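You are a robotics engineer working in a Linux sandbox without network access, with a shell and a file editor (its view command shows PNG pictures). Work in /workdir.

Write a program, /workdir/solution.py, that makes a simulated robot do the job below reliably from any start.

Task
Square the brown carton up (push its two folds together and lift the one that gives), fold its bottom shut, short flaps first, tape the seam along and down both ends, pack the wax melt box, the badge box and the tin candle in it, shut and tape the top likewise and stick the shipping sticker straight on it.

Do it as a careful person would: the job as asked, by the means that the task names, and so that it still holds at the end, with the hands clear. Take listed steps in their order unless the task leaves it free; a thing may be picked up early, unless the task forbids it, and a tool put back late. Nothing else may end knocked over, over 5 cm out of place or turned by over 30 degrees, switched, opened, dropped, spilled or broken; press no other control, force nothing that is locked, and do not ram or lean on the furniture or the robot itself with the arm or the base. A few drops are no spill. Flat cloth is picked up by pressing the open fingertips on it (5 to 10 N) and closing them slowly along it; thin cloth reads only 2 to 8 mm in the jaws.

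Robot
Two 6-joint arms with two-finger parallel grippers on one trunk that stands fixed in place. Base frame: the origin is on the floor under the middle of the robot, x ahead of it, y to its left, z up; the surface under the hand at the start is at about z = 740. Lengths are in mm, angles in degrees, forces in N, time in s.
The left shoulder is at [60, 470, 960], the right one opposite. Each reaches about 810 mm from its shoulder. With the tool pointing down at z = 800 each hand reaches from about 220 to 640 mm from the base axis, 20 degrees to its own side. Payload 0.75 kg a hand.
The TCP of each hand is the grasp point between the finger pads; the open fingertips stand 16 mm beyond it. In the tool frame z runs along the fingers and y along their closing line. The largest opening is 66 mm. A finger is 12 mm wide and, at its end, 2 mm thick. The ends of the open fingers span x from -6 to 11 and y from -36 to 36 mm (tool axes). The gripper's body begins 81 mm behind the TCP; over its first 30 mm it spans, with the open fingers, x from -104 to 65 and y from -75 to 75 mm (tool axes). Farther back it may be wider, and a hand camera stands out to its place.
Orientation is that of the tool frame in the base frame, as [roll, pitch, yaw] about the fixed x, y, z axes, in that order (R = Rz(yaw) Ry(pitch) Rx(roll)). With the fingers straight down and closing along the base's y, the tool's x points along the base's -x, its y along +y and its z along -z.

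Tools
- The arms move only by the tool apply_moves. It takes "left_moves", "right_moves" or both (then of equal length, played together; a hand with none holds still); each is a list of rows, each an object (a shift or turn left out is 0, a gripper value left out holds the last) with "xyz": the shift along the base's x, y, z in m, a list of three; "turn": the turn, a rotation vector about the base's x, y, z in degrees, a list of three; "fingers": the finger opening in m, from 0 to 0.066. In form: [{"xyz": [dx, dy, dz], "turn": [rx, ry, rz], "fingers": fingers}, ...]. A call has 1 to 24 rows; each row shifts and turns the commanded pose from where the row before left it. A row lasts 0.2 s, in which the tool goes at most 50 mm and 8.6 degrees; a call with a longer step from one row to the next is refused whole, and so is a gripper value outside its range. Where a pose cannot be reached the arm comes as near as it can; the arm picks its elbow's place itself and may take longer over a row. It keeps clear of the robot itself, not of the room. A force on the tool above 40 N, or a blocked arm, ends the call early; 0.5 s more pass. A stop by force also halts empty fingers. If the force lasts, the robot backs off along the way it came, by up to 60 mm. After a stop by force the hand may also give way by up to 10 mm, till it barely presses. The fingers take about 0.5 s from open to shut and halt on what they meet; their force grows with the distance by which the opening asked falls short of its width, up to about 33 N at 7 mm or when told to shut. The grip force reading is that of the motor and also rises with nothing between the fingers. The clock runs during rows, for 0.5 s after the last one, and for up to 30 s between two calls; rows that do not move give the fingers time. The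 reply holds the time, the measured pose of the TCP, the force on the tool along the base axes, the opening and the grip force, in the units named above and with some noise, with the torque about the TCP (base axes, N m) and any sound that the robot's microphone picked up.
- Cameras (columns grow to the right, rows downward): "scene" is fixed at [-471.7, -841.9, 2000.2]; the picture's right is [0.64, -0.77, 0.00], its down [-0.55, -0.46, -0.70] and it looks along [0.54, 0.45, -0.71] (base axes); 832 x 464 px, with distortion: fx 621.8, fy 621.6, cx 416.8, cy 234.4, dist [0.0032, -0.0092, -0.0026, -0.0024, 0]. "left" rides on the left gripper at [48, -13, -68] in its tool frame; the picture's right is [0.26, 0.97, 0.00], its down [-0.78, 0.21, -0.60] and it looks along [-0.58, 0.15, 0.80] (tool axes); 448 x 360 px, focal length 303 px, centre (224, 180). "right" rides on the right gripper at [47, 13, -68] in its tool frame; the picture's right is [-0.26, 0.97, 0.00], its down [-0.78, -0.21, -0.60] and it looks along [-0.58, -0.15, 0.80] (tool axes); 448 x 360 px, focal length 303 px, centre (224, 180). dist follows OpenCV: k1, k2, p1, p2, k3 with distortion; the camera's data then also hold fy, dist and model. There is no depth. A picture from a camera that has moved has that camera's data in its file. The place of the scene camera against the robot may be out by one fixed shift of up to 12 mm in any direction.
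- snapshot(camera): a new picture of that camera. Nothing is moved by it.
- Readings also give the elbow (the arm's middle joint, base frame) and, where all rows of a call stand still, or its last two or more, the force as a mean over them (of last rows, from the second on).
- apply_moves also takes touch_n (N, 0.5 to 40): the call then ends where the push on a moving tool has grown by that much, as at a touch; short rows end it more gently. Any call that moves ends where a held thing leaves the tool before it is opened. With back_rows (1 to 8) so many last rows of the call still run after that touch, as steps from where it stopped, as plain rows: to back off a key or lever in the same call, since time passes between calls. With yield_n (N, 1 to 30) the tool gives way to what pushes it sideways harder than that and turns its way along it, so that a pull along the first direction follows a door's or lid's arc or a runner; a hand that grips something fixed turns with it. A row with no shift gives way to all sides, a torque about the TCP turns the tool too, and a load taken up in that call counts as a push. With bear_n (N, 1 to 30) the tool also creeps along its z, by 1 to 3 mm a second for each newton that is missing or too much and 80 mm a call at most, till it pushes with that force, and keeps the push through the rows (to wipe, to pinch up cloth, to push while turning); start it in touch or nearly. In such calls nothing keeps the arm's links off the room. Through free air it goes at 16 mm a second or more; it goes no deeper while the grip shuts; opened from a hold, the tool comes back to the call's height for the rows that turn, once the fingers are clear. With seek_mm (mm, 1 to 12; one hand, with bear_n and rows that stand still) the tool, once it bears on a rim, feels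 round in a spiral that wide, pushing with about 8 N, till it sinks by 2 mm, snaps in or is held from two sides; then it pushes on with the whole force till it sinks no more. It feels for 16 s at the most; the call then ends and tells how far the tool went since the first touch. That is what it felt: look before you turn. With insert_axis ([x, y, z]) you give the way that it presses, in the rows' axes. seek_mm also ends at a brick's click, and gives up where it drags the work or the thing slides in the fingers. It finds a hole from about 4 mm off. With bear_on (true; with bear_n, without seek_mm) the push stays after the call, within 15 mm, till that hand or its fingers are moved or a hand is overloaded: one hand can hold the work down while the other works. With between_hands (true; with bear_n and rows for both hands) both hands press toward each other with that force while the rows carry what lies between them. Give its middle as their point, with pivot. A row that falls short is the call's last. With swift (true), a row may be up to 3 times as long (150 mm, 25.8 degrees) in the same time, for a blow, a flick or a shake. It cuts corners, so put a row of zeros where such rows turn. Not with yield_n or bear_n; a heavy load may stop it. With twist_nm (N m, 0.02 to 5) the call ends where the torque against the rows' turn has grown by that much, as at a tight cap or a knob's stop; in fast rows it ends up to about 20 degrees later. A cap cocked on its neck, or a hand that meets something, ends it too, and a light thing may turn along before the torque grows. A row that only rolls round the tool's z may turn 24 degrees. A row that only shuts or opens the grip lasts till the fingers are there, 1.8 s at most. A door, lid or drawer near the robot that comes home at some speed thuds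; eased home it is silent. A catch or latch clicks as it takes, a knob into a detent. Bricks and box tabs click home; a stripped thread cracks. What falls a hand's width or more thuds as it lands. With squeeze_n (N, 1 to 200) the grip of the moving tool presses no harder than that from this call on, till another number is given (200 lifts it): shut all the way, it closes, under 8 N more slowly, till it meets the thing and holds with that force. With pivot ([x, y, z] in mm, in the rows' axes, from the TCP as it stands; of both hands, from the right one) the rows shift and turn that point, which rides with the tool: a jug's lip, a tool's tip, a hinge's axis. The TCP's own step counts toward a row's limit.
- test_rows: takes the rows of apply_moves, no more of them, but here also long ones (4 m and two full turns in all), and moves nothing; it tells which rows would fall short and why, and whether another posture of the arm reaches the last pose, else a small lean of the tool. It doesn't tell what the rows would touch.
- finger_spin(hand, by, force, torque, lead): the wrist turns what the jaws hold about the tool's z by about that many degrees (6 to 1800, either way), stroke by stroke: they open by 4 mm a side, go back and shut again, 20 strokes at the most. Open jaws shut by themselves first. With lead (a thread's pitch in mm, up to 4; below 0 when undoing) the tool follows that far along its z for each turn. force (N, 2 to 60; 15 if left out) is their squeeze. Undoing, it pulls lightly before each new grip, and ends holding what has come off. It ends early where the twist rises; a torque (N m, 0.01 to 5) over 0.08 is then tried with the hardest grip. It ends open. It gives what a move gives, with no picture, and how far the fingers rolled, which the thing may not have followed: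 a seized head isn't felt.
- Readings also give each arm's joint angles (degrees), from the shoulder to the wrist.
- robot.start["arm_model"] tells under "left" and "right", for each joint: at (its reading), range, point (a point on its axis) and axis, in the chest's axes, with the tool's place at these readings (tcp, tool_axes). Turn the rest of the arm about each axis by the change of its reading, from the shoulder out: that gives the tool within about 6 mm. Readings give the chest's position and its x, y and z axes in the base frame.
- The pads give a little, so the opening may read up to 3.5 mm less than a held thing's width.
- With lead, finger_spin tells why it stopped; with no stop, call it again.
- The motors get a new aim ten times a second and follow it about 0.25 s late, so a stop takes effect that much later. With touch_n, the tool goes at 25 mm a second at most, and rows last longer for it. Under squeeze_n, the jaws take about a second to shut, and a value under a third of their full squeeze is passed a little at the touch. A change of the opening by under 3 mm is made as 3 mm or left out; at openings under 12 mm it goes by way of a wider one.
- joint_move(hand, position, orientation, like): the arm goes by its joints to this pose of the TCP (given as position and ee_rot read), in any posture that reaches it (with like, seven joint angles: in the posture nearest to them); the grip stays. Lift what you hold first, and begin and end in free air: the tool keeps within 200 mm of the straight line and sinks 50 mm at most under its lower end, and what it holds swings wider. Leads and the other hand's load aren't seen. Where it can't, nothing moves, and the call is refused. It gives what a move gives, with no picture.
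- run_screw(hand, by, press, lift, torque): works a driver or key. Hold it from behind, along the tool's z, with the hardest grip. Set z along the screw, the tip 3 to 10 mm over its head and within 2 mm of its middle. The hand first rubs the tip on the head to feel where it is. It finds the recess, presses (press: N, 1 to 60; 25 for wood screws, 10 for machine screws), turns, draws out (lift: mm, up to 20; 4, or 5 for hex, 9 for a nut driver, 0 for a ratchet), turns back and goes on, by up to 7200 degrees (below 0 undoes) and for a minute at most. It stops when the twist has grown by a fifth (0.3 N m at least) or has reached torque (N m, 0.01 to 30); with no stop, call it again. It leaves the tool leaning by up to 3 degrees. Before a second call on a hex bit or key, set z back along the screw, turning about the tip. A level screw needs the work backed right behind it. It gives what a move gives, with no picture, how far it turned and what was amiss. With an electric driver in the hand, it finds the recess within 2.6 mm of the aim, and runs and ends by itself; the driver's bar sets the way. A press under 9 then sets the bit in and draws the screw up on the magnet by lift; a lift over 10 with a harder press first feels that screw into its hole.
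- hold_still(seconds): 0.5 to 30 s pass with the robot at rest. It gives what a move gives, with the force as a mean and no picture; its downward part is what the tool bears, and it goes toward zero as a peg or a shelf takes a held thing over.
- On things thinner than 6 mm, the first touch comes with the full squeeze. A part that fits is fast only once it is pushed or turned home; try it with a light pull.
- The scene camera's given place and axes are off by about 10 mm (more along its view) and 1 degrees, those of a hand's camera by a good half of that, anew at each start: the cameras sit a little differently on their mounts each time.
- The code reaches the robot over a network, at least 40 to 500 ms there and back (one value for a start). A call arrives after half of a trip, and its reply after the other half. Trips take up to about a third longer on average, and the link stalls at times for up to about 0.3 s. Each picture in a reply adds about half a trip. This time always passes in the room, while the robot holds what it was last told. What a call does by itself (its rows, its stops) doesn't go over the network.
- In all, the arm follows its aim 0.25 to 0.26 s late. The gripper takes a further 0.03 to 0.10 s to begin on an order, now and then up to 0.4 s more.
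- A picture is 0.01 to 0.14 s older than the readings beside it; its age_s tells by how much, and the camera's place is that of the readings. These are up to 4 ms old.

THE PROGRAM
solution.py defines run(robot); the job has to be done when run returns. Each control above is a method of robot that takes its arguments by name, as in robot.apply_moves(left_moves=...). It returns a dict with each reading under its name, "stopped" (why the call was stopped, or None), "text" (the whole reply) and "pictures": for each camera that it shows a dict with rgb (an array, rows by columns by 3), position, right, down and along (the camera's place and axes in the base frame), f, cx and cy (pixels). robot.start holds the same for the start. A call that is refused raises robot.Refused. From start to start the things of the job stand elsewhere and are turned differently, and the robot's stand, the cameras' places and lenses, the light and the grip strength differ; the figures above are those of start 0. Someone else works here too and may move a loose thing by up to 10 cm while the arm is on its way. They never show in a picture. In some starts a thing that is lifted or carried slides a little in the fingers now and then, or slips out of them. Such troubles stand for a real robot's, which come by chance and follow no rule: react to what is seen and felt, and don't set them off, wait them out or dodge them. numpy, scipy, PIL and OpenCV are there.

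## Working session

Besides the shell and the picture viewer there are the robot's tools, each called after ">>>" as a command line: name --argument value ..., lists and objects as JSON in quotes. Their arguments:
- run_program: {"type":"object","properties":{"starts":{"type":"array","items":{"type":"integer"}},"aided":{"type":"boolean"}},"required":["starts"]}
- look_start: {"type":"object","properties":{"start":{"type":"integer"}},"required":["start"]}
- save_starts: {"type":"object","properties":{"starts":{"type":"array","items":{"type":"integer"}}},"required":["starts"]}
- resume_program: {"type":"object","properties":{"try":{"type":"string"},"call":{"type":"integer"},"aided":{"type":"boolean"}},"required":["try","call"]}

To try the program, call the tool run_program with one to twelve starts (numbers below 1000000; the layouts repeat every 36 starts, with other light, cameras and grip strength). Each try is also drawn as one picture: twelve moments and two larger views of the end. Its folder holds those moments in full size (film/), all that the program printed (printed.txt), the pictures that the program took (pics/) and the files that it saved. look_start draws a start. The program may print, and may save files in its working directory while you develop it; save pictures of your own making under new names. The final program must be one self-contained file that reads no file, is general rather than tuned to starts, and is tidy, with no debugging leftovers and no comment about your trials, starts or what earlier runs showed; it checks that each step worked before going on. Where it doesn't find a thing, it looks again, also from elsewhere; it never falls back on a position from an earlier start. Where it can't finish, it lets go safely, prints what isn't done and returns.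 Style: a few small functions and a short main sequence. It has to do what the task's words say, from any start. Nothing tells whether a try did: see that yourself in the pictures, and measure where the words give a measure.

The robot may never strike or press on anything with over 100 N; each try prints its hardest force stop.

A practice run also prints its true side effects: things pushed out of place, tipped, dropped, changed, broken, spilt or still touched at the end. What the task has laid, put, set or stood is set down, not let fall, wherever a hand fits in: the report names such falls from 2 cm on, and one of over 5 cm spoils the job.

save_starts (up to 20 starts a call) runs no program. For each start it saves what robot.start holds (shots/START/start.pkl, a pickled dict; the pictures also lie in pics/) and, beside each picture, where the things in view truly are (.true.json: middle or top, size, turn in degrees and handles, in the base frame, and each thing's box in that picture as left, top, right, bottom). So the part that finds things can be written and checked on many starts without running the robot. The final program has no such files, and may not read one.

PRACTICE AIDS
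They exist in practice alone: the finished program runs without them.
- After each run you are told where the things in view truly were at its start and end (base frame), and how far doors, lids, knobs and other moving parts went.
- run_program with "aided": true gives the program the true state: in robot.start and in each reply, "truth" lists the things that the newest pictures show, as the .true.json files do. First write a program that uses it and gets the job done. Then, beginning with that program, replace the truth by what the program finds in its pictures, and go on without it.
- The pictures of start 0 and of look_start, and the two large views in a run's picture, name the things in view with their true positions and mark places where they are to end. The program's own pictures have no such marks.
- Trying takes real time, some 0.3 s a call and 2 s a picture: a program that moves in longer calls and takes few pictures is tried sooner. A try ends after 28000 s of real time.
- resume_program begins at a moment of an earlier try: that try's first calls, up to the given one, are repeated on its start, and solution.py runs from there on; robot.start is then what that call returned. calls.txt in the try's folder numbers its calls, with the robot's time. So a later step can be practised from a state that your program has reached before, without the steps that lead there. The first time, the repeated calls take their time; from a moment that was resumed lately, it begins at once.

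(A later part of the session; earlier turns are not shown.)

```bash
cd /workdir; cat src/p5_job.py src/p6_goods.py src/p9_main.py tools/dev.py
```

```text
# ---------------------------------------------------------------- looking

def look(rig, arm, eye, target, rolls=range(0, 360, 20)):
    """Aims the arm's camera from eye at target, with the nearest of the rolls; gives its picture, if it can."""
    level = frame(target - eye, np.cross(target - eye, UP))
    cameras = [Pose(eye, level @ rotation(roll * UP) @ rotation(-6 * X)) for roll in rolls]
    poses = [camera.carry(arm.mount.inverse()) for camera in cameras]
    options = [q for pose in poses for q in arm.postures(pose) if arm.follow([pose], q)[0] > 8]
    if not options:
        return []
    rig.jump(arm, min(options, key=lambda q: abs(q - arm.q).max()))
    return [rig.view(arm)]


def look_over_table(rig, x=340):
    views = []
    for arm, y in zip(rig.arms[:1] * 2 + rig.arms[1:] * 2, (30, 280, -220, -520)):
        views += look(rig, arm, vec(x, y, 1130), vec(420, y, TABLE))
    return views + [rig.view()]


def find_leaflet(rig):
    views = [rig.view()]
    for aside, aim in ((420, -150), (250, -150), (300, 50), (300, -350)):
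        for arm in rig.arms:
            views += look(rig, arm, vec(300, aside * arm.side - 100, 1150), vec(700, aim, 850), [0])
        with suppress(Trouble):
            spots = calibrate(rig, views)
            if len(spots) > 10:
                return views, np.median(spots, axis=0)
    raise Trouble("there is no print in view to calibrate the cameras on")


def survey(rig):
    """Calibrates the arms and cameras on the leaflet's print; gives pictures of the whole table."""
    views, leaflet = find_leaflet(rig)
    for arm in rig.arms:
        for back, aside, height, roll in ((380, 60, 1100, 0), (400, 130, 1200, 90), (330, 200, 1060, 180),
                                          (380, 100, 1030, 270), (300, 260, 1130, 45), (420, 220, 1090, -70)):
            eye = vec(max(leaflet[0] - back, 280), np.clip(leaflet[1], -200, 0) + aside * arm.side, height)
            views += look(rig, arm, eye, leaflet, [roll - 20, roll, roll + 20])
        views += look(rig, arm, arm.home + 100 * UP, vec(400, -100, TABLE))
    table = look_over_table(rig)
    calibrate(rig, views + table)
    for arm in (None, *rig.arms):
        own = [view for view in views + table if view.arm is arm]
        rig.table_tones[arm] = table_tone(own)
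        if arm:
            arm.finger_mask = np.float32(cv2.blur(np.min([paint(view)["dark"] for view in own], axis=0), (7, 7)) > .15)
    return table + [view for view in views if view.arm and view.camera.R[2, 2] < -.6]


class Job:
    """The robot and what it knows of the things on the table."""

    def __init__(self, robot):
        self.rig = Rig(robot)
        self.goods = (Thing("wax melt box", ("yellow",), (100, 52, 32)),
                      Thing("badge box", ("pink", "rose"), (75, 50, 28)),
                      Thing("tin candle", ("teal",), (54, 54, 36), 45, {0: [drum(15 * UP, 27, 6)]}))
        self.gun = Thing("tape gun", ("red",), (306, 125, 58), 360, GUN_FACES, sure=.52)
        sticker = block(vec(-26, 0, 37.5), (114, 76, .2))
        self.feeder = Thing("sticker", ("white",), (118, 120, 75), 180, {0: [sticker]},
                            [sticker, block(ZERO, (118, 120, 75))])
        self.packed, self.carton, self.guesses, self.views, self.gun_place = [], None, [], [], None

    def obstacles(self, but=None):
        """What a hand must keep clear of when it takes a thing."""
        things = [thing for thing in (self.feeder, *self.goods) if thing is not but and thing not in self.packed]
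        solids = [solid for thing in things for solid in placed(thing.pose, thing.solids)]
        return cKDTree(cloud(solids + self.carton.parts()))

    def room(self, slabs):
        """How far the slabs keep from the label feeder and the tape gun."""
        solids = [solid for thing in (self.feeder, self.gun) for solid in placed(thing.pose, thing.solids)]
        return gap(cKDTree(cloud(solids)), slabs)

    def clear_place(self, places, sweep):
        """The first of the places where there is room for what sweep(place) takes up."""
        return choose(places, lambda place: self.room(sweep(place)), 14)

    def look_at(self, thing):
        rig, place = self.rig, thing.pose.p
        arm = rig.left if place[1] > -100 else rig.right
        eye = place + (arm.home - place) * min(1, 130 / norm((arm.home - place)[:2]))
        return thing.locate(look(rig, arm, vec(min(eye[0], 430), eye[1], 1110), place) + [rig.view()])

    def find(self, thing, sweeps=3):
        """Looks for a thing where it was last seen, then all over the table, and once more if it has moved."""
        before = thing.pose
        tries = (thing.locate(look_over_table(self.rig, x)) for x in (340, 270, 400)[:sweeps])
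        if not (before and self.look_at(thing) or any(tries)):
            raise Trouble(f"the {thing.name} is nowhere to be seen")
        if not before or norm(thing.pose.p - before.p) > 40:
            self.look_at(thing)

    def expect(self, *outcomes):
        """Tells what the carton will be like if the coming moves work."""
        self.guesses = [*outcomes, self.carton]

    def see_carton(self):
        """The carton as it is now; it is looked at again if the hands have been at it."""
        rig = self.rig
        for eye_x in (340, 260, 420) if self.guesses else ():
            target = self.guesses[0].pose.p
            self.views = [view for arm in rig.arms for view in look(rig, arm, vec(eye_x, arm.home[1] + 40 * arm.side, 1130), target)]
            self.views.append(rig.view())
            carton, quality = fit_carton(self.views, self.guesses)
            if quality < .6:
                x, y, _ = spot(self.views, ("card",), carton.pose.p[2] - TABLE, 150)
                shifted = [guess.put((x, y, guess.angle + turn)) for guess in self.guesses for turn in (0, -40, 40, 90)]
                carton, quality = fit_carton(self.views, shifted)
            if quality >= .6:
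                self.carton, self.guesses = carton, []
                break
        if self.guesses:
            raise Trouble("the carton is not in a state that is recognised")
        return self.carton

    def check_carton(self, views):
        self.expect()
        carton, quality = fit_carton(views, [self.carton])
        if quality < .4 or not carton.is_at(self.carton[:3], 14, 7):
            raise Trouble("the carton has been moved")

    def approach(self, paths, outcome):
        """Takes the hands to the start of their paths and makes sure that the carton has stayed meanwhile."""
        self.expect()
        self.rig.enter(paths)
        self.check_carton([self.rig.view(arm) for arm in (None, *paths)])
        self.expect(outcome)

    def repeat(self, step, *args, tries=4):
        """Runs a step, which looks first and tells if all is as it should be already, until it does tell so."""
        trouble = "it did not work"
        for _ in range(tries + 1):
            try:
                if step(self, *args):
                    return
            except Trouble as error:
                trouble = error
                self.rig.back_off(*self.rig.arms)
        raise Trouble(trouble)


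def find_everything(job):
    views = survey(job.rig)
    for thing in (*job.goods, job.gun, job.feeder):
        if not thing.locate(views):
            job.find(thing)
    job.gun_place = job.gun.pose
    for x in (270, 400, None):
        job.carton, quality = find_flat_carton(views)
        if quality > .6:
            return
        views = x and look_over_table(job.rig, x)
    raise Trouble("the carton is nowhere to be seen")


# ---------------------------------------------------------------- the goods

PACKING = {  # its place along the seam and above the floor, the hand's lean, and the grip's offset to the leaning side
    "wax melt box": (46, 0, 18, 24), "badge box": (-48, 0, 7, -26), "tin candle": (2, 32, 16, 0)}
PARKING = [(x, y) for y in range(185, 400, 35) for x in range(265, 590 if y > 310 else 450, 35)]
HANDING_OVER = [(x, y) for y in (0, 50, -50) for x in (310, 370, 260)]


def carrying_path(good, start, turn, lean, offset, way, tilt=0):
    """From above the good to above the end of the way, whose x axes point to the side that the hand leans to."""
    grasp = Pose((offset - 10 * sind(lean)) * X + (good.size[2] / 2 - 14) * UP, rotation(tilt * X) @ frame(leaning(X, lean), X))
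    pick = start.carry(Pose(ZERO, rotation(turn * UP))).carry(grasp)
    way = [pose.carry(grasp) for pose in way]
    over = pick.moved(max(100, way[0].p[2] - pick.p[2] - 20) * UP)
    return [pick.moved(100 * UP).opened(OPEN), pick, over, *way]


def packed_pose(good, carton):
    along, height = PACKING[good.name][:2]
    return on_table(*carton.at(along, 0, 0)[:2], carton.angle + 180, 2 * BOARD + height + good.size[2] / 2)


def packing_paths(good, start, carton):
    along, height, lean, offset = PACKING[good.name]
    end = packed_pose(good, carton)
    inside = end.moved(-10 * (along > 20) * carton.u)
    over = inside.moved((185 - height) * UP)
    way = [over.moved(170 * Y), over, inside.moved(30 * UP), end.moved(12 * UP), end.moved(-1.5 * UP)]
    return [carrying_path(good, start, turn, lean, offset, way) for turn in range(0, 360, good.period)]


def leeway(arm, path, obstacles, tight=None):
    """The lesser of the hand's room at the pick, or at the tight poses, and the arm's ease along the path."""
    parts = [part for pose in tight or path[1:2] for part in placed(pose, HAND_PARTS)]
    x, _, z = cloud(parts).T
    room = min(gap(obstacles, parts), np.maximum(x - PLATFORM_FRONT, z - PLATFORM_TOP).min() + 3)
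    return min(room, arm.best_posture(path)[0]) if room > 4 else room - 50


def carry(job, arm, good, path):
    rig, before = job.rig, good.pose
    rig.enter({arm: path})
    good.locate([rig.view(arm), rig.view()])
    shift, turn = good.pose.p - before.p, norm(rotvec(good.pose.R @ before.R.T))
    if norm(shift) > 12 or turn > 7 and good.period > 90:
        raise Trouble(f"the {good.name} has been moved")
    rig.go(arm, path[1].moved(shift + 40 * UP), free=True)
    rig.go(arm, path[1].moved(shift), step=15, touch_n=18)
    rig.take_hold(arm, good.size[1], squeeze=12)
    try:
        rig.go(arm, *path[2:-2], step=25, free=True)
        rig.check_hold(arm, good.size[1])
    except Trouble:
        rig.retrace(arm, path[1:-2])
        raise
    rig.strive(arm, *path[-2:], step=6)
    rig.grip(arm, good.size[1] + 10)
    rig.go(arm, *path[-2:2:-1], step=25)
    rig.leave(arm)


def parking_ways(job, good, obstacles):
    """The left hand parks the good; or else the right hand passes it on, or one of them first brings it nearer."""
    left, right = job.rig.arms

    def way(arm, end, turn, lean, tilt=0):
        return arm, end, carrying_path(good, good.pose, turn, lean, 0, [end.moved(z * UP) for z in (100, 12, -1.5)], tilt)

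    def roomy(end):
        return gap(obstacles, placed(end, good.solids)) > 25

    for arm, places in ((left, PARKING), (right, HANDING_OVER)):
        ends = [good.lying(x, y, side) for x, y in sorted(places, key=lambda xy: norm(good.pose.p[:2] - xy))
                for side in (180, 135 * arm.side, 90 * arm.side, 45 * arm.side)]
        fitting = (end for end in ends if roomy(end) and (arm is right or readiness(job, good, end, obstacles) >= 10))
        ends = list(itertools.islice(fitting, 4))
        for lean, tilt in ((0, 0), (15, 0), (30, 0), (45, 0), (0, 13), (0, -13)):
            yield from (way(arm, end, turn, lean, tilt) for end in ends for turn in range(0, 360, good.period))
    for skew, arm, distance in itertools.product((0, 20, -20), (left, right), (120, 80, 170)):
        x, y, _ = good.pose.p + distance * heading(bearing(arm.shoulder - good.pose.p))
        for turn, lean in itertools.product(range(skew, 340, good.period), (15, 30, 45, 60)):
            end = good.lying(x, y, bearing(good.pose.R[:, 0]) + turn)
            if x > 240 and roomy(end):
                yield way(arm, end, turn, lean)


def readiness(job, good, pose, obstacles):
    carton = Carton(*PACKING_PLACES[0], stance="upright")
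    return max(leeway(job.rig.left, path, obstacles) for path in packing_paths(good, pose, carton))


def park(job, good):
    """Puts it out of the carton's way, where the left hand can take it later."""
    job.find(good)
    obstacles = job.obstacles(but=good)
    if good.pose.p[1] > (160 if job.carton.stance == "lying" else 0) and readiness(job, good, good.pose, obstacles) >= 7:
        return True
    arm, end, path = choose(parking_ways(job, good, obstacles), lambda way: leeway(way[0], way[2], obstacles, way[2][1::4]), 8)
    carry(job, arm, good, path)
    good.pose = end


def share_inside(view, good, carton):
    """How much of the good's colour shows inside the carton, however dim, against all that could."""
    paint(view)
    shown = cv2.medianBlur(sum(view.hues[name] for name in good.colours), 5) > .5
    inside = outline(view, placed(carton.pose, [block(ZERO, (206, 146, 96))]))[1]
    return (shown * inside).sum() / (outline(view, placed(packed_pose(good, carton), good.faces[0]))[1].sum() + 1)


def is_packed(job, good):
    views = (view for eye in (-25, 10) for view in look(job.rig, job.rig.left, job.carton.at(eye, 0, 240), job.carton.pose.p))
    return any(share_inside(view, good, job.carton) > .12 for view in views)


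def pack(job, good):
    left = job.rig.left
    if good in job.packed:
        if is_packed(job, good):
            return True
        job.packed.remove(good)
    job.repeat(drag, PACKING_PLACES)
    job.repeat(park, good)
    obstacles = job.obstacles(but=good)
    path = choose(packing_paths(good, good.pose, job.carton), lambda path: leeway(left, path, obstacles), 12)
    job.packed.append(good)
    job.expect()
    carry(job, left, good, path)


# ---------------------------------------------------------------- the job

def clear_the_bench(job):
    job.repeat(slide_gun, GUN_PARKING)
    for good in sorted(job.goods, key=lambda good: norm(good.pose.p - job.rig.left.shoulder)):
        job.repeat(park, good)


def erect(job):
    job.repeat(square_up)


def stand(job):
    job.repeat(stand_on_end)


def shut_bottom(job):
    job.repeat(shut_flaps, STANDING_PLACES)


def tape_bottom(job):
    job.repeat(tape, tries=5)


def flip(job):
    job.repeat(turn_over)


def flare(job):
    job.repeat(open_out)


def fill(job):
    for good in job.goods:
        job.repeat(pack, good)


def shut_top(job):
    job.repeat(shut_flaps, PACKING_PLACES)


def tape_top(job):
    job.repeat(tape, tries=5)


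def gun_back(job):
    job.repeat(slide_gun, job.gun_place, tries=9)


def sticker(job):
    job.repeat(label)


STEPS = [find_everything, clear_the_bench, erect, stand, shut_bottom, tape_bottom, flip, flare, fill, shut_top, tape_top, gun_back, sticker]

# ================================================================ DEV
import pickle, base64, time, traceback, sys
np.set_printoptions(precision=1, suppress=True, linewidth=220)
_LOG=None; SHOTS=[]; TRUTH={}; CALLS=[0]; STATES={}
def log(*a):
    global _LOG
    if _LOG is None: _LOG=open('log.txt','w')
    print(*a,file=_LOG,flush=True)
class Spy:
    def __init__(s,r): s.r=r; s.start=r.start; s.Refused=r.Refused; s.last=r.start; s.note(r.start)
    def note(s,r):
        s.truth={t['name'].replace('brown carton ',''):t for t in r.get('truth') or []}; TRUTH.update(s.truth)
    def __getattr__(s,n):
        if n.startswith('__'): raise AttributeError(n)
        def f(**k):
            try: r=getattr(s.r,n)(**k)
            except s.Refused as e: log('      ! REFUSED',n,str(e)[:120]); raise
            CALLS[0]+=1; s.note(r)
            if n!='snapshot': s.last=r
            s.extra=[l for l in r['text'].split('\n') if not l.startswith(('left_','right_','chest','time','stops so')) and 'joints allow' not in l]
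            if n!='snapshot' and s.extra: log('      !',' | '.join(s.extra)[:200])
            return r
        return f
def _caller(n=1):
    f=sys._getframe(2); names=[]
    while f and len(names)<n:
        if f.f_code.co_name not in('go','grip','move','_move','<lambda>','<listcomp>','<genexpr>','run','look','_view'): names.append(f.f_code.co_name)
        f=f.f_back
    return '<'.join(names)
I=lambda v:' '.join(str(int(round(x))) for x in v)
F1=lambda v:' '.join('%.1f'%x for x in v)
_m=Rig.move
def _move(s,paths,*a,**k):
    try: _m(s,paths,*a,**k)
    finally:
        for arm in paths: log(f'[{CALLS[0]}]',_caller(),arm.name[0],F1(arm.pose.p),'e',F1(-arm.lag),'F',I(arm.force),'P',I(arm.goal.push),('Mz %.2f roller '%(arm.pose.R[:,2]@arm.torque)+I(on_carton(arm.pose.p+arm.pose.R@arm.tool)) if arm.weight else ''),'op',arm.opening,'q',I(arm.q))
Rig.move=_move
_j=Rig.jump
def _jump(s,arm,q,*a,**k):
    _j(s,arm,q,*a,**k); log(f'[{CALLS[0]}] jump',arm.name[0],I(arm.pose.p),'q',I(arm.q))
Rig.jump=_jump
def _view(s,arm=None):
    name=arm.name if arm else 'scene'; pic=s.robot.snapshot(camera=name)['pictures'][name]; v=View(s,arm,pic); v.truth=dict(s.robot.truth); v.n=CALLS[0]
    cv2.imwrite(f'v{v.n:03d}_{name}.png',pic['rgb'][...,::-1])
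    SHOTS.append(dict(n=v.n,cam=name,pic={k:x for k,x in pic.items() if k!='rgb'},q=v.q,truth=v.truth,by=_caller(2),opening=arm.opening if arm else None,poses=[(a.pose.p,a.pose.R) for a in s.arms]))
    pickle.dump(dict(shots=SHOTS,cal=[(a.offsets,a.shift,tuple(a.mount[:2]),tuple(a.given_mount[:2])) for a in s.arms],scene=s.scene_error,
        tones={(a.name if a else 'scene'):t for a,t in s.table_tones.items()},fingers=[None if a.finger_mask is None else np.packbits(a.finger_mask>0) for a in s.arms]),open('shots.pkl','wb'))
    return v
Rig.view=_view
def true_carton(T):
    ths=[T[n]['now'] if n!='back wall' else 180-T[n]['now'] for n in ('left wall','right wall','back wall') if n in T]
    if not ths: return None
    th=ths[0]; e=vec(cosd(th),0,sind(th)); H=[vec(-105,0,0),vec(105,0,0),vec(105,0,0)+150*e,vec(-105,0,0)+150*e]; M=[];W=[]; fl={}
    for k,n in enumerate(['front','right','back','left']):
        d=unit(H[(k+1)%4]-H[k]); c=(H[k]+H[(k+1)%4])/2+1.75*np.cross([0,1,0],d); key='brown carton' if k==0 else n+' wall'
        if key in T: M.append(c); W.append(T[key]['centre'])
        for end,sg in (('top',1),('bottom',-1)):
            t=T.get(f'{n} {end} flap')
            if t: M.append(c+sg*vec(0,(51,47)[k%2],0)); W.append(t['pivot']); fl[n[0]+end[0]]=round(t['now'])
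    if len(M)<3: return None
    M=np.array(M);W=np.array(W); R=Rotation.align_vectors(W-W.mean(0),M-M.mean(0))[0].as_matrix(); c=W.mean(0)-R@M.mean(0)+R@(75*e)
    return f"{F1(c)} az {bearing(R[:,0]):.1f} uz {R[2,0]:.2f} vz {R[2,1]:.2f} th {th:.0f} "+' '.join(f'{k}={v}' for k,v in fl.items())
def union(views):
    T={}
    for v in views: T.update(v.truth)
    return T
_fc=fit_carton
def fit_carton(views,guesses,*a,**k):
    t=time.time(); c,q=_fc(views,guesses,*a,**k)
    log(f'  ## [{CALLS[0]}] {_caller()} {c.stance} {F1(c[:4])} flaps {I(c[4:8])} q {q:.2f} ({time.time()-t:.0f}s) | true',true_carton(union(views))); return c,q
QS=[]; _bf=best_fit
def best_fit(*a,**k):
    r=_bf(*a,**k); QS.append(r[1]); return r
_loc=Thing.locate
def _locate(s,views,*a,**k):
    QS.clear()
    ok=_loc(s,views,*a,**k); t=union(views).get({'tape gun':'red tape gun','sticker':'label feeder'}.get(s.name,s.name))
    log(f'  ## [{CALLS[0]}] {_caller()} {s.name}',F1([*s.pose.p[:2],bearing(s.pose.R[:,0])]) if ok else 'NOT FOUND',F1(10*np.array(QS[-2:])),'| true',t and (t['centre'],t['yaw'],t['tilt'])); return ok
Thing.locate=_locate
_ti=Trouble.__init__
def _tinit(s,*a): _ti(s,*a); log('  ## TROUBLE',*a)
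Trouble.__init__=_tinit
JOB=None
def on_carton(p): c=JOB.carton; d=p-c.at(0,0,0); return vec(d@c.u,d@c.w,d[2])
def true_gun(t,Rg):
    hv=np.array(t['handles'][0])-t['centre']
    def f(x):
        R=rotation(x)@Rg
        return np.r_[R@vec(-89,-17,0)-hv,np.degrees(np.arccos(R[2,2]))-t['tilt'],x*.1]
    R=rotation(least_squares(f,np.zeros(3)).x)@Rg
    return t['centre']+R@ROLLER,R
_sh=see_hold
def see_hold(job):
    n=len(SHOTS); P=job.rig.right.pose; h=hold=slipped(0,SWIVEL)
    try: h=_sh(job); return h
    finally:
        T={}
        for s in SHOTS[n:]: T.update(s['truth'])
        g0,g1=P.carry(hold.inverse()),P.carry(h.inverse()); t=T.get('red tape gun')
        log('  ## hold: roller nominal',F1(on_carton(g0.p+g0.R@ROLLER)),'fit',F1(on_carton(g1.p+g1.R@ROLLER)),'raw',F1(FITS[-2][0]) if len(FITS[-2][0])==5 else '',[round(f[1],2) for f in FITS if len(f[0])==5][-1:],'true',t and (F1(on_carton(true_gun(t,g0.R)[0])),F1(rotvec(g0.R.T@true_gun(t,g0.R)[1]))))
FITS=[]; _fit=fit
def fit(*a,**k):
    r=_fit(*a,**k); FITS.append(r); return r
_it=is_taped
def is_taped(job):
    r=_it(job); log('  ## taped',r); return r
_st=shows_tape
def shows_tape(*a):
    r=_st(*a); log('  ## shows',''.join(str(int(x)) for x in r),''.join(str(int(x)) for x in sum(_st(*a[:-1],t/10)*1 for t in range(1,10)))); return r
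_ip=is_packed
def is_packed(job,good):
    r=_ip(job,good); t=SHOTS[-1]['truth'].get(good.name); log('  ## packed',good.name,r,'q %.2f'%QS[-1],'true',t and (I(on_carton(vec(*t['centre']))),round(t['yaw']-job.carton.angle),t['tilt'])); return r
_so=sticker_on
def sticker_on(job):
    r=_so(job); t=union(job.views).get('shipping sticker'); log('  ## sticker',r,'q %.2f'%QS[-1],'true',t and (I(on_carton(vec(*t['centre']))),round(t['yaw']-job.carton.angle),t['tilt'])); return r
def enc(o,job):
    if isinstance(o,(Pose,Carton)): return ('@',type(o).__name__,[enc(x,job) for x in o])
    if isinstance(o,Thing): return ('@','thing',o.name)
    if isinstance(o,Arm): return ('@','arm',o.name)
    if isinstance(o,View): return None
    if isinstance(o,list): return [enc(x,job) for x in o]
    if isinstance(o,dict): return ('@','dict',[(enc(k,job),enc(v,job)) for k,v in o.items()])
    if isinstance(o,np.ndarray) and o.size>10000: return ('@','mask',np.packbits(o>0))
    return o
def dec(o,job):
    if isinstance(o,list): return [dec(x,job) for x in o]
    if isinstance(o,tuple) and o and isinstance(o[0],str) and o[0]=='@':
        k,v=o[1:]
        if k=='thing': return [t for t in things(job) if t.name==v][0]
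        if k=='arm': return getattr(job.rig,v)
        if k=='dict': return {dec(a,job):dec(b,job) for a,b in v}
        if k=='mask': return np.float32(np.unpackbits(v).reshape(360,448))
        return globals()[k](*[dec(x,job) for x in v])
    return o
things=lambda job:(*job.goods,job.gun,job.feeder)
def objs(job): return [job,job.rig,*job.rig.arms,*things(job)]
SKIP={'rig','robot','goods','gun','feeder','left','right','arms','views','home','parts','solids','colours','size','period'}
def save(job,name):
    import zlib
    STATES[name]=(CALLS[0],base64.b64encode(zlib.compress(pickle.dumps([{k:enc(v,job) for k,v in o.__dict__.items() if k not in SKIP} for o in objs(job)]))).decode())
    pickle.dump(STATES,open('states.pkl','wb'))
def restore(job):
    import zlib
    CALLS[0]=STATE[0]
    for o,d in zip(objs(job),pickle.loads(zlib.decompress(base64.b64decode(STATE[1])))): o.__dict__.update({k:dec(v,job) for k,v in d.items()})
def begin(robot):
    spy=Spy(robot)
    if STATE: spy.start=dict(spy.start,pictures={h:dict(position=[0,0,0],along=[0,0,1],right=[1,0,0]) for h in('left','right')})
    global JOB
    job=JOB=Job(spy)
    if STATE: restore(job)
    if LATER:
        CALLS[0]=LATER; job.rig.take(robot.start); job.expect()
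        for a in job.rig.arms: a.settle()
    return job
def run(robot):
    job=begin(robot); names=[f.__name__ for f in STEPS]; t0=time.time()
    for step in STEPS[names.index(FIRST) if FIRST else 0:names.index(LAST)+1 if LAST else None]:
        save(job,step.__name__); log(f'==== {step.__name__} call {CALLS[0]} real {time.time()-t0:.0f} sim {job.rig.robot.last["time"]}')
        try: step(job)
        except Exception: log('==== FAILED',traceback.format_exc()[-700:]); print('FAILED',step.__name__)
        else: continue
        if step.__name__ not in('fill','tape_top','gun_back') and not(step.__name__=='tape_bottom' and not job.guesses and seam_is_taped(job,job.carton).mean()>.7): return
    save(job,'end'); log(f'==== end call {CALLS[0]} real {time.time()-t0:.0f} sim {job.rig.robot.last["time"]}')
```

```bash
cd /workdir; cat src/p7_carton.py src/p8b_label.py
```

```text
# ---------------------------------------------------------------- erecting the carton

SETTING_TIME = 15
DEEPEST = {"inverted": 150, "upright": 143}
SQUARING_PLACES = [(375 - 5 * k, -280 - 11 * k, -90) for k in range(8)]
STANDING_PLACES = [(345 - 10 * k, -120 - 5 * k, -62) for k in range(4)]
PACKING_PLACES = [(315 - x, -60 - y, -62) for y in (0, 10, 20, 30) for x in (0, 12)]
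SEALING_PLACES = [(372 - k, -110 - 12 * k, -3) for k in range(6)]


def slide_flat(job):
    """Draws the flat carton, under two pressing fingertips, to where both hands reach its folds."""
    rig, arm, carton = job.rig, job.rig.right, job.see_carton()

    def sheared(place):
        return Carton(place[0], place[1] + 128, place[2], 135).parts()

    place = job.clear_place(SQUARING_PLACES, sheared)
    if carton.skew > 45 or carton.is_at(place, 14, 5):
        return True
    aside = [carton.put((max(carton.x, 410), place[1], carton.angle))] if abs(wrap(carton.angle - place[2])) > 40 else []

    def path_at(along, across):
        way = [Pose(c.at(along, across, 6), frame(-UP, -c.w), OPEN) for c in [carton, *aside, carton.put(place)]]
        return [way[0].moved(above), *way, way[-1].moved(above)]

    above = (80 + 150 * sind(carton.skew)) * UP
    path = arm.easiest([path_at(30, -20), path_at(80, -40), path_at(125, -40)])
    job.approach({arm: path}, carton.put(place))
    rig.go(arm, path[1].moved(10 * UP), step=20, free=carton.skew < 8)
    rig.touch_table([arm])
    level = (arm.pose.p[2] - path[1].p[2]) * UP
    rig.go(arm, *[pose.moved(level).pushing(-9 * UP) for pose in path[1:-1]], step=20, turn=5)
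    rig.go(arm, path[-2].moved(level), path[-1])
    rig.leave(arm)


def seat_on_folds(job, carton):
    """Sets the shut fingertips against both folds, each at the height of its crease, and pushes them together."""
    rig, (left, right), u = job.rig, job.rig.arms, carton.u
    corner = carton.at(-105 - 75 * cosd(carton.skew), 0, 0)
    folds = {left: corner - u, right: corner + 361 * u}
    rise = {left: 1.9 * UP, right: 6.5 * UP + 150 * (slope(u, carton.skew) - slope(u, 2)) * (carton.skew > 8)}

    def path_at(arm, lean):
        beside = Pose(folds[arm] - 13 * arm.side * u, frame(leaning(-arm.side * u, lean), arm.side * carton.w), 0)
        return [beside.moved(80 * UP).opened(OPEN), beside.moved(10 * UP)]

    paths = {arm: arm.easiest([path_at(arm, lean) for lean in (28, 32, 36)]) for arm in rig.arms}
    job.approach(paths, carton.squared())
    job.guesses += [carton.squared(60), carton.squared(25)]
    rig.move({arm: [path[0].opened(0)] * 2 + path[1:] for arm, path in paths.items()}, free=True)
    heights = rig.touch_table(rig.arms)
    seats = {arm: Pose(folds[arm] + (heights[arm] - TABLE) * UP + rise[arm], arm.goal.R) for arm in rig.arms}
    trim = {arm: ZERO for arm in rig.arms}
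    for _ in range(4):
        rig.move({arm: [seat.moved(-16 * arm.side * u + 8 * UP), seat.moved(-8 * arm.side * u + trim[arm]),
                        seat.moved(trim[arm]).pushing(3 * arm.side * u)] for arm, seat in seats.items()}, step=5)
        errors = {arm: seat.p[2] - arm.pose.p[2] for arm, seat in seats.items()}
        if max(map(abs, errors.values())) < .8:
            break
        trim = {arm: trim[arm] + .7 * errors[arm] * UP for arm in rig.arms}
    seats = {arm: seat._replace(p=arm.pose.p) for arm, seat in seats.items()}
    rig.move({arm: [seat.pushing(np.interp(carton.skew, (8, 35), (19, 8)) * arm.side * u)] for arm, seat in seats.items()})
    return seats[left], seats[right]


def seat_on_roof(job, carton):
    """For a carton that is nearly square: the left fingertips back its lower fold, the right ones press on its roof."""
    rig, (left, right), u, shear = job.rig, job.rig.arms, carton.u, 75 * cosd(carton.skew)
    stop = Pose(carton.at(-109 - shear, 0, 7), frame(leaning(-u, 41), carton.w), 0)
    seat = Pose(carton.at(70 + shear, 0, 150 * sind(carton.skew) + 2 * BOARD), frame(-UP, -carton.w), 0)
    paths = {left: [stop.moved(-40 * u + 90 * UP).opened(OPEN), stop.moved(-15 * u)],
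             right: [seat.moved(80 * UP).opened(OPEN), seat.moved(15 * UP)]}
    job.approach(paths, carton.squared())
    rig.move({arm: [path[0].opened(0)] * 4 + path[1:] for arm, path in paths.items()}, free=True)
    rig.move({left: [stop], right: [seat.pushing(-5 * UP)]}, step=5)
    return stop._replace(p=left.pose.p), seat._replace(p=right.pose.p)


def square_up(job):
    """Lifts the fold that gives while pushing both together, and on past square, since the creases spring back.

    The left hand backs the carton as long as there is room for it; then the right one presses it to the table.
    """
    if job.see_carton().skew > 82:
        return True
    job.repeat(slide_flat)
    rig, (left, right), carton = job.rig, job.rig.arms, job.carton
    stop, seat = (seat_on_folds if carton.skew < 60 else seat_on_roof)(job, carton)
    u, first = carton.u, carton.skew if carton.skew > 8 else 2
    pivot, length = seat.moved(-150 * slope(u, first)), 150
    ducked = stop._replace(R=frame(leaning(-u, 41), carton.w))
    for angle in [a for a in (6, 10, 16, *range(24, 113, 8), 122, 132) if a > first]:
        push = (np.interp(angle, (2, 35, 95, 130), (0, 2.5, 2.5, 5)) * slope(u, angle + 90)
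                - np.interp(angle, (8, 35, 65, 85, 96, 104, 112, 130), (20, 12, 10, 16, 13, 8, 6, 4)) * slope(u, angle))
        paths = {right: [pivot.moved(length * slope(u, angle)).pushing(push)]}
        if angle < 90:
            paths[left] = [stop.towards(ducked, np.interp(angle, (30, 70), (0, 1))).pushing(-(push @ u) * u)]
        elif left.goal.p[2] < TABLE + 50:
            rig.go(left, ducked, ducked.moved(-8 * u + 10 * UP), ducked.moved(-20 * u + 60 * UP), ducked.moved(-90 * u + 180 * UP))
        rig.move(paths, step=6)
        length -= .6 * right.lag @ slope(u, angle)
        if abs(length - 150) > 12:
            raise Trouble("the fold did not give")
    rig.wait(SETTING_TIME)
    rig.go(right, *[pivot.moved((length + 3) * slope(u, angle)) for angle in (125, 112, 100, 88, 76)], step=8)
    rig.go(right, right.goal.moved(40 * u + 40 * UP))
    rig.leave(left, right)


def stand_on_end(job):
    """Pinches the bottom flap of the lying carton's roof and swings the carton up, to stand on its top flaps."""
    rig, arm, carton = job.rig, job.rig.left, job.see_carton()
    if carton.stance == "inverted":
        return True

    def hanging(place):
        parts = Carton(*place, stance="inverted").parts()
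        return parts + [part + 45 * heading(place[2] + 90) for part in parts]

    place = job.clear_place(STANDING_PLACES + [(315, y, -62) for y in (-150, -165, -180)], hanging)
    depth = 75 * sind(carton.skew) + BOARD / 2
    fingers = frame(vec(sind(50), 0, -cosd(50)), -X)

    def swing(part, lift):
        x, y, angle = carton[:3] + part * (vec(*place) - carton[:3])
        tilt = 90 * part
        body = on_table(x, y, angle, 126 * sind(tilt) + (depth + BOARD / 2) * cosd(tilt) + lift)
        pinch = vec(75 * cosd(carton.skew) - 28, depth + 6 * min(1, 5 * part), 102)
        return body.carry(Pose(ZERO, rotation((90 - tilt) * X))).carry(Pose(pinch, rotation(-max(7, 25 - tilt) * X) @ fingers))

    way = [swing(part, 20 * min(1, 3 * part)) for part in np.linspace(0, 1, 10)] + [swing(1, -1)]
    before = way[0].moved(-55 * way[0].R[:, 2]).opened(60)
    job.approach({arm: [before.moved(70 * UP), before, *way]}, Carton(*place, stance="inverted"))
    rig.go(arm, before, free=True)
    rig.go(arm, way[0].opened(40), step=15)
    rig.take_hold(arm, BOARD)
    rig.go(arm, *way[1:-1], step=20, turn=6)
    rig.go(arm, way[-1], step=5)
    rig.grip(arm, 28)
    rig.go(arm, way[-1].moved(60 * UP), step=20)
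    rig.leave(arm)


# ---------------------------------------------------------------- the flaps

def on_flap(carton, out, angle, radius, distance):
    """A point that far from the hinge and off the outer face of the upper flap on one side, bent in by the angle."""
    long = abs(out @ carton.w) > .5
    hinge = carton.pose.p + (HALF_WIDTH * out + LONG_HINGE * UP if long else HALF_LENGTH * out + SHORT_HINGE * UP)
    return hinge + radius * slope(out, angle + 90) + distance * slope(out, angle)


def drag(job, places):
    """Takes the carton by its right long flap and draws it to the first of the places that is clear."""
    rig, arm, carton = job.rig, job.rig.right, job.see_carton()
    place = job.clear_place(places, lambda place: carton.put(place).parts())
    if carton.is_at(place, 12, 4):
        return True
    stops = [carton.put(carton[:3] + part * (vec(*place) - carton[:3])) for part in np.linspace(0, 1, 5)]
    for k in (1, 2, 3):
        shifts = [(*stops[k].at(0, -aside, 0)[:2], stops[k].angle) for aside in (0, 10, 20, 30)]
        stops[k] = carton.put(job.clear_place(shifts, lambda place: carton.put(place).parts()))

    def path_with(tilt, side):
        way = [Pose(on_flap(c, -c.w, c.right, 52, 0) + 1.5 * tilt * c.u,
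                    frame(-slope(-c.w, c.right + 90) * cosd(tilt) - c.u * sind(tilt), side * c.u)) for c in stops]
        return [way[0].moved(-60 * way[0].R[:, 2]).opened(50), *way, way[-1].moved(-50 * way[-1].R[:, 2])]

    path = arm.easiest(path_with(tilt, side) for tilt in (0, 20, 35) for side in (-1, 1))
    job.approach({arm: path}, carton.put(place))
    rig.go(arm, path[1], step=20, free=True)
    rig.take_hold(arm, BOARD)
    rig.go(arm, *[pose.moved(3 * UP) for pose in path[1:-1]], path[-2], step=15, turn=5)
    rig.grip(arm, 40)
    rig.go(arm, path[-1], step=20)
    rig.leave(arm)


def bend(job, sides, first, last, stance, rolls, outcome):
    """Bends two opposite flaps at once, each with shut fingertips, and holds them till the creases have set.

    stance(angle) gives the fingertips' distance from the hinge and the hand's lean.
    """
    rig, carton, way = job.rig, job.carton, np.sign(last - first)
    angles = np.linspace(first, last, int(abs(last - first) / 11) + 2)
    back = np.linspace(last, first + .3 * (last - first), 6)

    def path_with(out, roll, lower):
        def tip(angle, distance):
            radius, lean = stance(angle)
            axes = frame(leaning(out, lean + lower), -out) @ rotation(roll * UP)
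            return Pose(on_flap(carton, out, angle, radius, way * distance), axes, 0)

        return [tip(first, 26).moved(70 * UP).opened(OPEN), tip(first, 26), *[tip(angle, 5) for angle in angles],
                *[tip(angle, 8) for angle in back], tip(back[-1], 8).moved(80 * UP)]

    paths = {arm: arm.easiest(path_with(out, roll, lower) for lower in (0, 5, 10) for roll in rolls)
             for arm, out in sides.items()}
    job.approach(paths, outcome)
    rig.move({arm: [path[0].opened(0)] * 3 + path[1:2] for arm, path in paths.items()}, step=25, free=True)
    if max(norm(arm.lag) for arm in sides) > 9:
        raise Trouble("a hand has landed on the carton")
    extra = {arm: 0 for arm in sides}
    for k in [*range(len(angles)), len(angles) - 1]:
        inward = {arm: -way * slope(out, angles[k]) for arm, out in sides.items()}
        push = min(7, abs(angles[k] - first) / 2)
        rig.move({arm: [paths[arm][2 + k].pushing((push + extra[arm]) * inward[arm])] for arm in sides}, step=8)
        lags = {arm: arm.lag @ inward[arm] for arm in sides}
        extra = {arm: np.clip(extra[arm] + .3 * lags[arm], -4, 7) for arm in sides}
        if max(lags.values()) > 14:
            raise Trouble("a flap is jammed")
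    rig.wait(SETTING_TIME)
    rig.move({arm: path[2 + len(angles):] for arm, path in paths.items()}, step=10)
    rig.leave(*sides)


def fold_short_flaps(job):
    """They go well past level, to spring back to about level; the hands are rolled to fit between the long flaps."""
    carton = job.see_carton()
    bend(job, {job.rig.left: -carton.u, job.rig.right: carton.u}, 0, DEEPEST[carton.stance],
         lambda angle: (np.interp(angle, (40, 80), (55, 42)), np.interp(angle, (70, 140), (35, 6))), (50, -50),
         carton._replace(near=88, far=88))
    return True


def fold_long_flaps(job):
    carton = job.see_carton()
    bend(job, {arm: arm.side * carton.w for arm in job.rig.arms}, min(carton.left, carton.right), 88,
         lambda angle: (58, max(35, 14 - angle)), (0, 25, -25), carton._replace(left=52, right=52))


def shut_flaps(job, places):
    """Folds the short flaps at one of the places, then the long ones where they can be taped."""
    carton = job.see_carton()
    if min(carton.left, carton.right) > 44:
        return True
    if max(carton.left, carton.right) < 30:
        job.repeat(drag, places)
        job.repeat(fold_short_flaps)
    job.repeat(drag, SEALING_PLACES)
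    fold_long_flaps(job)


# ---------------------------------------------------------------- the shut carton

TURNING_PLACES = [(x, -110 - 20 * k, angle) for x, angle in ((330, 2), (315, 8)) for k in range(5)]


def clasping_paths(job, carton, place, turning):
    """Both hands' paths to hold the carton by its long sides and take it to the place, turned over or not.

    One hand is open and the other nearly shut, so that three points are sure to bear.
    """
    def tips(arm, part, lift, off=0, push=10):
        x, y, angle = carton[:3] + part * (vec(*place) - carton[:3])
        turn, inward = 180 * part * turning, -arm.side * Y
        lean = 12 - turn / 7.5
        height = 108 * sind(turn) + max(126 * cosd(turn), -54 * cosd(turn)) if turning else carton.pose.p[2] - TABLE
        body = on_table(x, y, angle, height + lift).carry(Pose(ZERO, rotation(turn * Y)))
        hand = Pose(-(79 + off) * inward + (0 if turning else 32) * UP, frame(slope(inward, -lean), UP if turning else -UP))
        return body.carry(hand).opened(OPEN if arm.side > 0 or off > 30 else 15).pushing(push * body.R @ inward)

    lift = 20 if turning else 5
    return {arm: [tips(arm, 0, 150, 50, 0), tips(arm, 0, 0, 20, 0), tips(arm, 0, 0, 0, 0), tips(arm, 0, 0),
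                  *[tips(arm, part, lift) for part in np.linspace(0, 1, 13)],
                  tips(arm, 1, -3), tips(arm, 1, 0, 0, 0), tips(arm, 1, 0, 20, 0), tips(arm, 1, 170, 40, 0)]
            for arm in job.rig.arms}


def clasp(job, place, turning=False):
    rig, carton = job.rig, job.carton
    paths = clasping_paths(job, carton, place, turning)
    job.approach(paths, Carton(*place, stance="upright") if turning else carton.put(place))
    for first, last, step in ((1, 2, 30), (2, 4, 8), (4, -4, 20), (-4, -2, 8), (-2, None, 25)):
        rig.move({arm: path[first:last] for arm, path in paths.items()}, step=step, turn=6, free=first == 1)
    rig.leave(*rig.arms)


def turn_over(job):
    """Turns the carton end over end onto its taped bottom; first it is moved, if there is no room for that."""
    carton = Carton(*job.see_carton()[:4], 90, 90, 90, 90, "inverted")
    if seam_is_taped(job, carton).mean() < .5:
        job.carton = job.carton if job.carton.stance == "upright" else Carton(*carton[:4], stance="upright")
        return True
    job.carton = carton

    def sweep(start, place):
        path = clasping_paths(job, start, place, True)[job.rig.left]
        flared = Carton(*place, left=-70, right=-70, stance="upright")
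        return [part for pose in path[1:-1] for part in placed(pose, HAND_PARTS)] + flared.parts()

    place = job.clear_place(TURNING_PLACES, lambda place: sweep(carton.put(place), place))
    clasp(job, place, turning=carton.is_at(place) or job.room(sweep(carton, place)) > 12)


def open_out(job):
    """Bends the long top flaps outwards, to make room for the hand."""
    carton = job.see_carton()
    if max(carton.left, carton.right) < -30:
        return True
    bend(job, {arm: arm.side * carton.w for arm in job.rig.arms}, max(carton.left, carton.right), -70,
         lambda angle: (58, 20), (0, 25, -25), carton._replace(left=-42, right=-42))


# ---------------------------------------------------------------- the sticker

STICKER_PLACE = vec(14, 30, 0)  # along and across the carton's top
PEELING = [(0, 0), (-10, 3), (-30, 10), (-55, 30), (-80, 70), (-90, 130)]  # along the sticker, and up
LAYING = [(-25, 130), (-25, 85), (-25, 55), (-28, 45), (-34, 35), (-39, 25), (-42, 16), (-44, 9), (-45, 4)]
LETTING_GO = [(-49, 4), (-54, 5), (-60, 8), (-75, 16), (-100, 40), (-110, 120)]


def sticking_path(job, side, twist):
    """From the feeder to the carton; the fingers take the sticker's free end, straight on or over a corner."""
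    carton, axes = job.carton, frame(slope(X, -25), side * Y)
    grasp = Pose(-np.clip(twist, -26, 26) * Y, rotation(twist * slope(X, 65)) @ axes)
    peel = [job.feeder.pose.carry(Pose(vec(along * cosd(twist) ** 1.5 - 71, 0, 37.5 + up), np.eye(3))).carry(grasp)
            for along, up in PEELING]
    lay = [Pose(carton.at(*STICKER_PLACE + (along, 0, up)), carton.pose.R @ rotation(7 * Y)).carry(grasp)
           for along, up in LAYING + LETTING_GO]
    before = peel[0].moved(-45 * peel[0].R[:, 2])
    return [before.moved(110 * UP).opened(OPEN), before.opened(30), *peel, *lay]


def sticker_on(job):
    """The sticker's place along and across the carton's top and its turn there, if it is seen."""
    carton = job.carton

    def shape(numbers):
        pose = Pose(carton.at(*numbers[:2], .5), rotation((carton.angle + numbers[2]) * UP))
        return placed(pose, [block(ZERO, (114, 76, .2))])

    numbers, quality = best_fit(shape, [STICKER_PLACE], (20, 20, 15), job.views, ("white",))
    return numbers if quality > .5 else None


def label(job):
    rig, (left, right), carton = job.rig, job.rig.arms, job.see_carton()
    if sticker_on(job) is not None:
        return True
    job.find(job.feeder)

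    obstacles = cKDTree(cloud(carton.parts()))
    path = choose((sticking_path(job, side, twist) for twist in sorted(range(-72, 73, 12), key=abs) for side in (1, -1)),
                  lambda path: leeway(left, path, obstacles, path[1:7]), 12)
    rig.enter({left: path})
    rig.go(left, path[1], free=True)
    rig.go(left, path[2], step=10, free=True)
    rig.grip(left, 0)
    rig.go(left, *path[3:9], step=12, free=True)
    lay, let_go = path[9:8 + len(LAYING)], path[8 + len(LAYING):]
    presses = [Pose(carton.at(*STICKER_PLACE + (along, 0, 1)), frame(leaning(-carton.w, 25), carton.w))
               for along in (26, 0, -22, -42, 40)]
    job.approach({right: [presses[0].moved(100 * UP - 110 * carton.w).opened(OPEN), *presses]}, carton)
    rig.go(left, lay[0], free=True)
    rig.go(left, *lay[1:], step=6)
    rig.go(right, presses[0].moved(40 * UP).opened(20), free=True)
    for k, press in enumerate(presses):
        rig.go(right, press.moved(12 * UP), press.pushing(-10 * UP), step=6)
        if k == 1:
            rig.grip(left, 10)
            rig.go(left, *let_go[:-1], step=6)
            rig.go(left, let_go[-1])
        rig.go(right, press.moved(12 * UP), step=6)
    rig.go(right, presses[-1].moved(100 * UP))
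    rig.leave(left, right)
```

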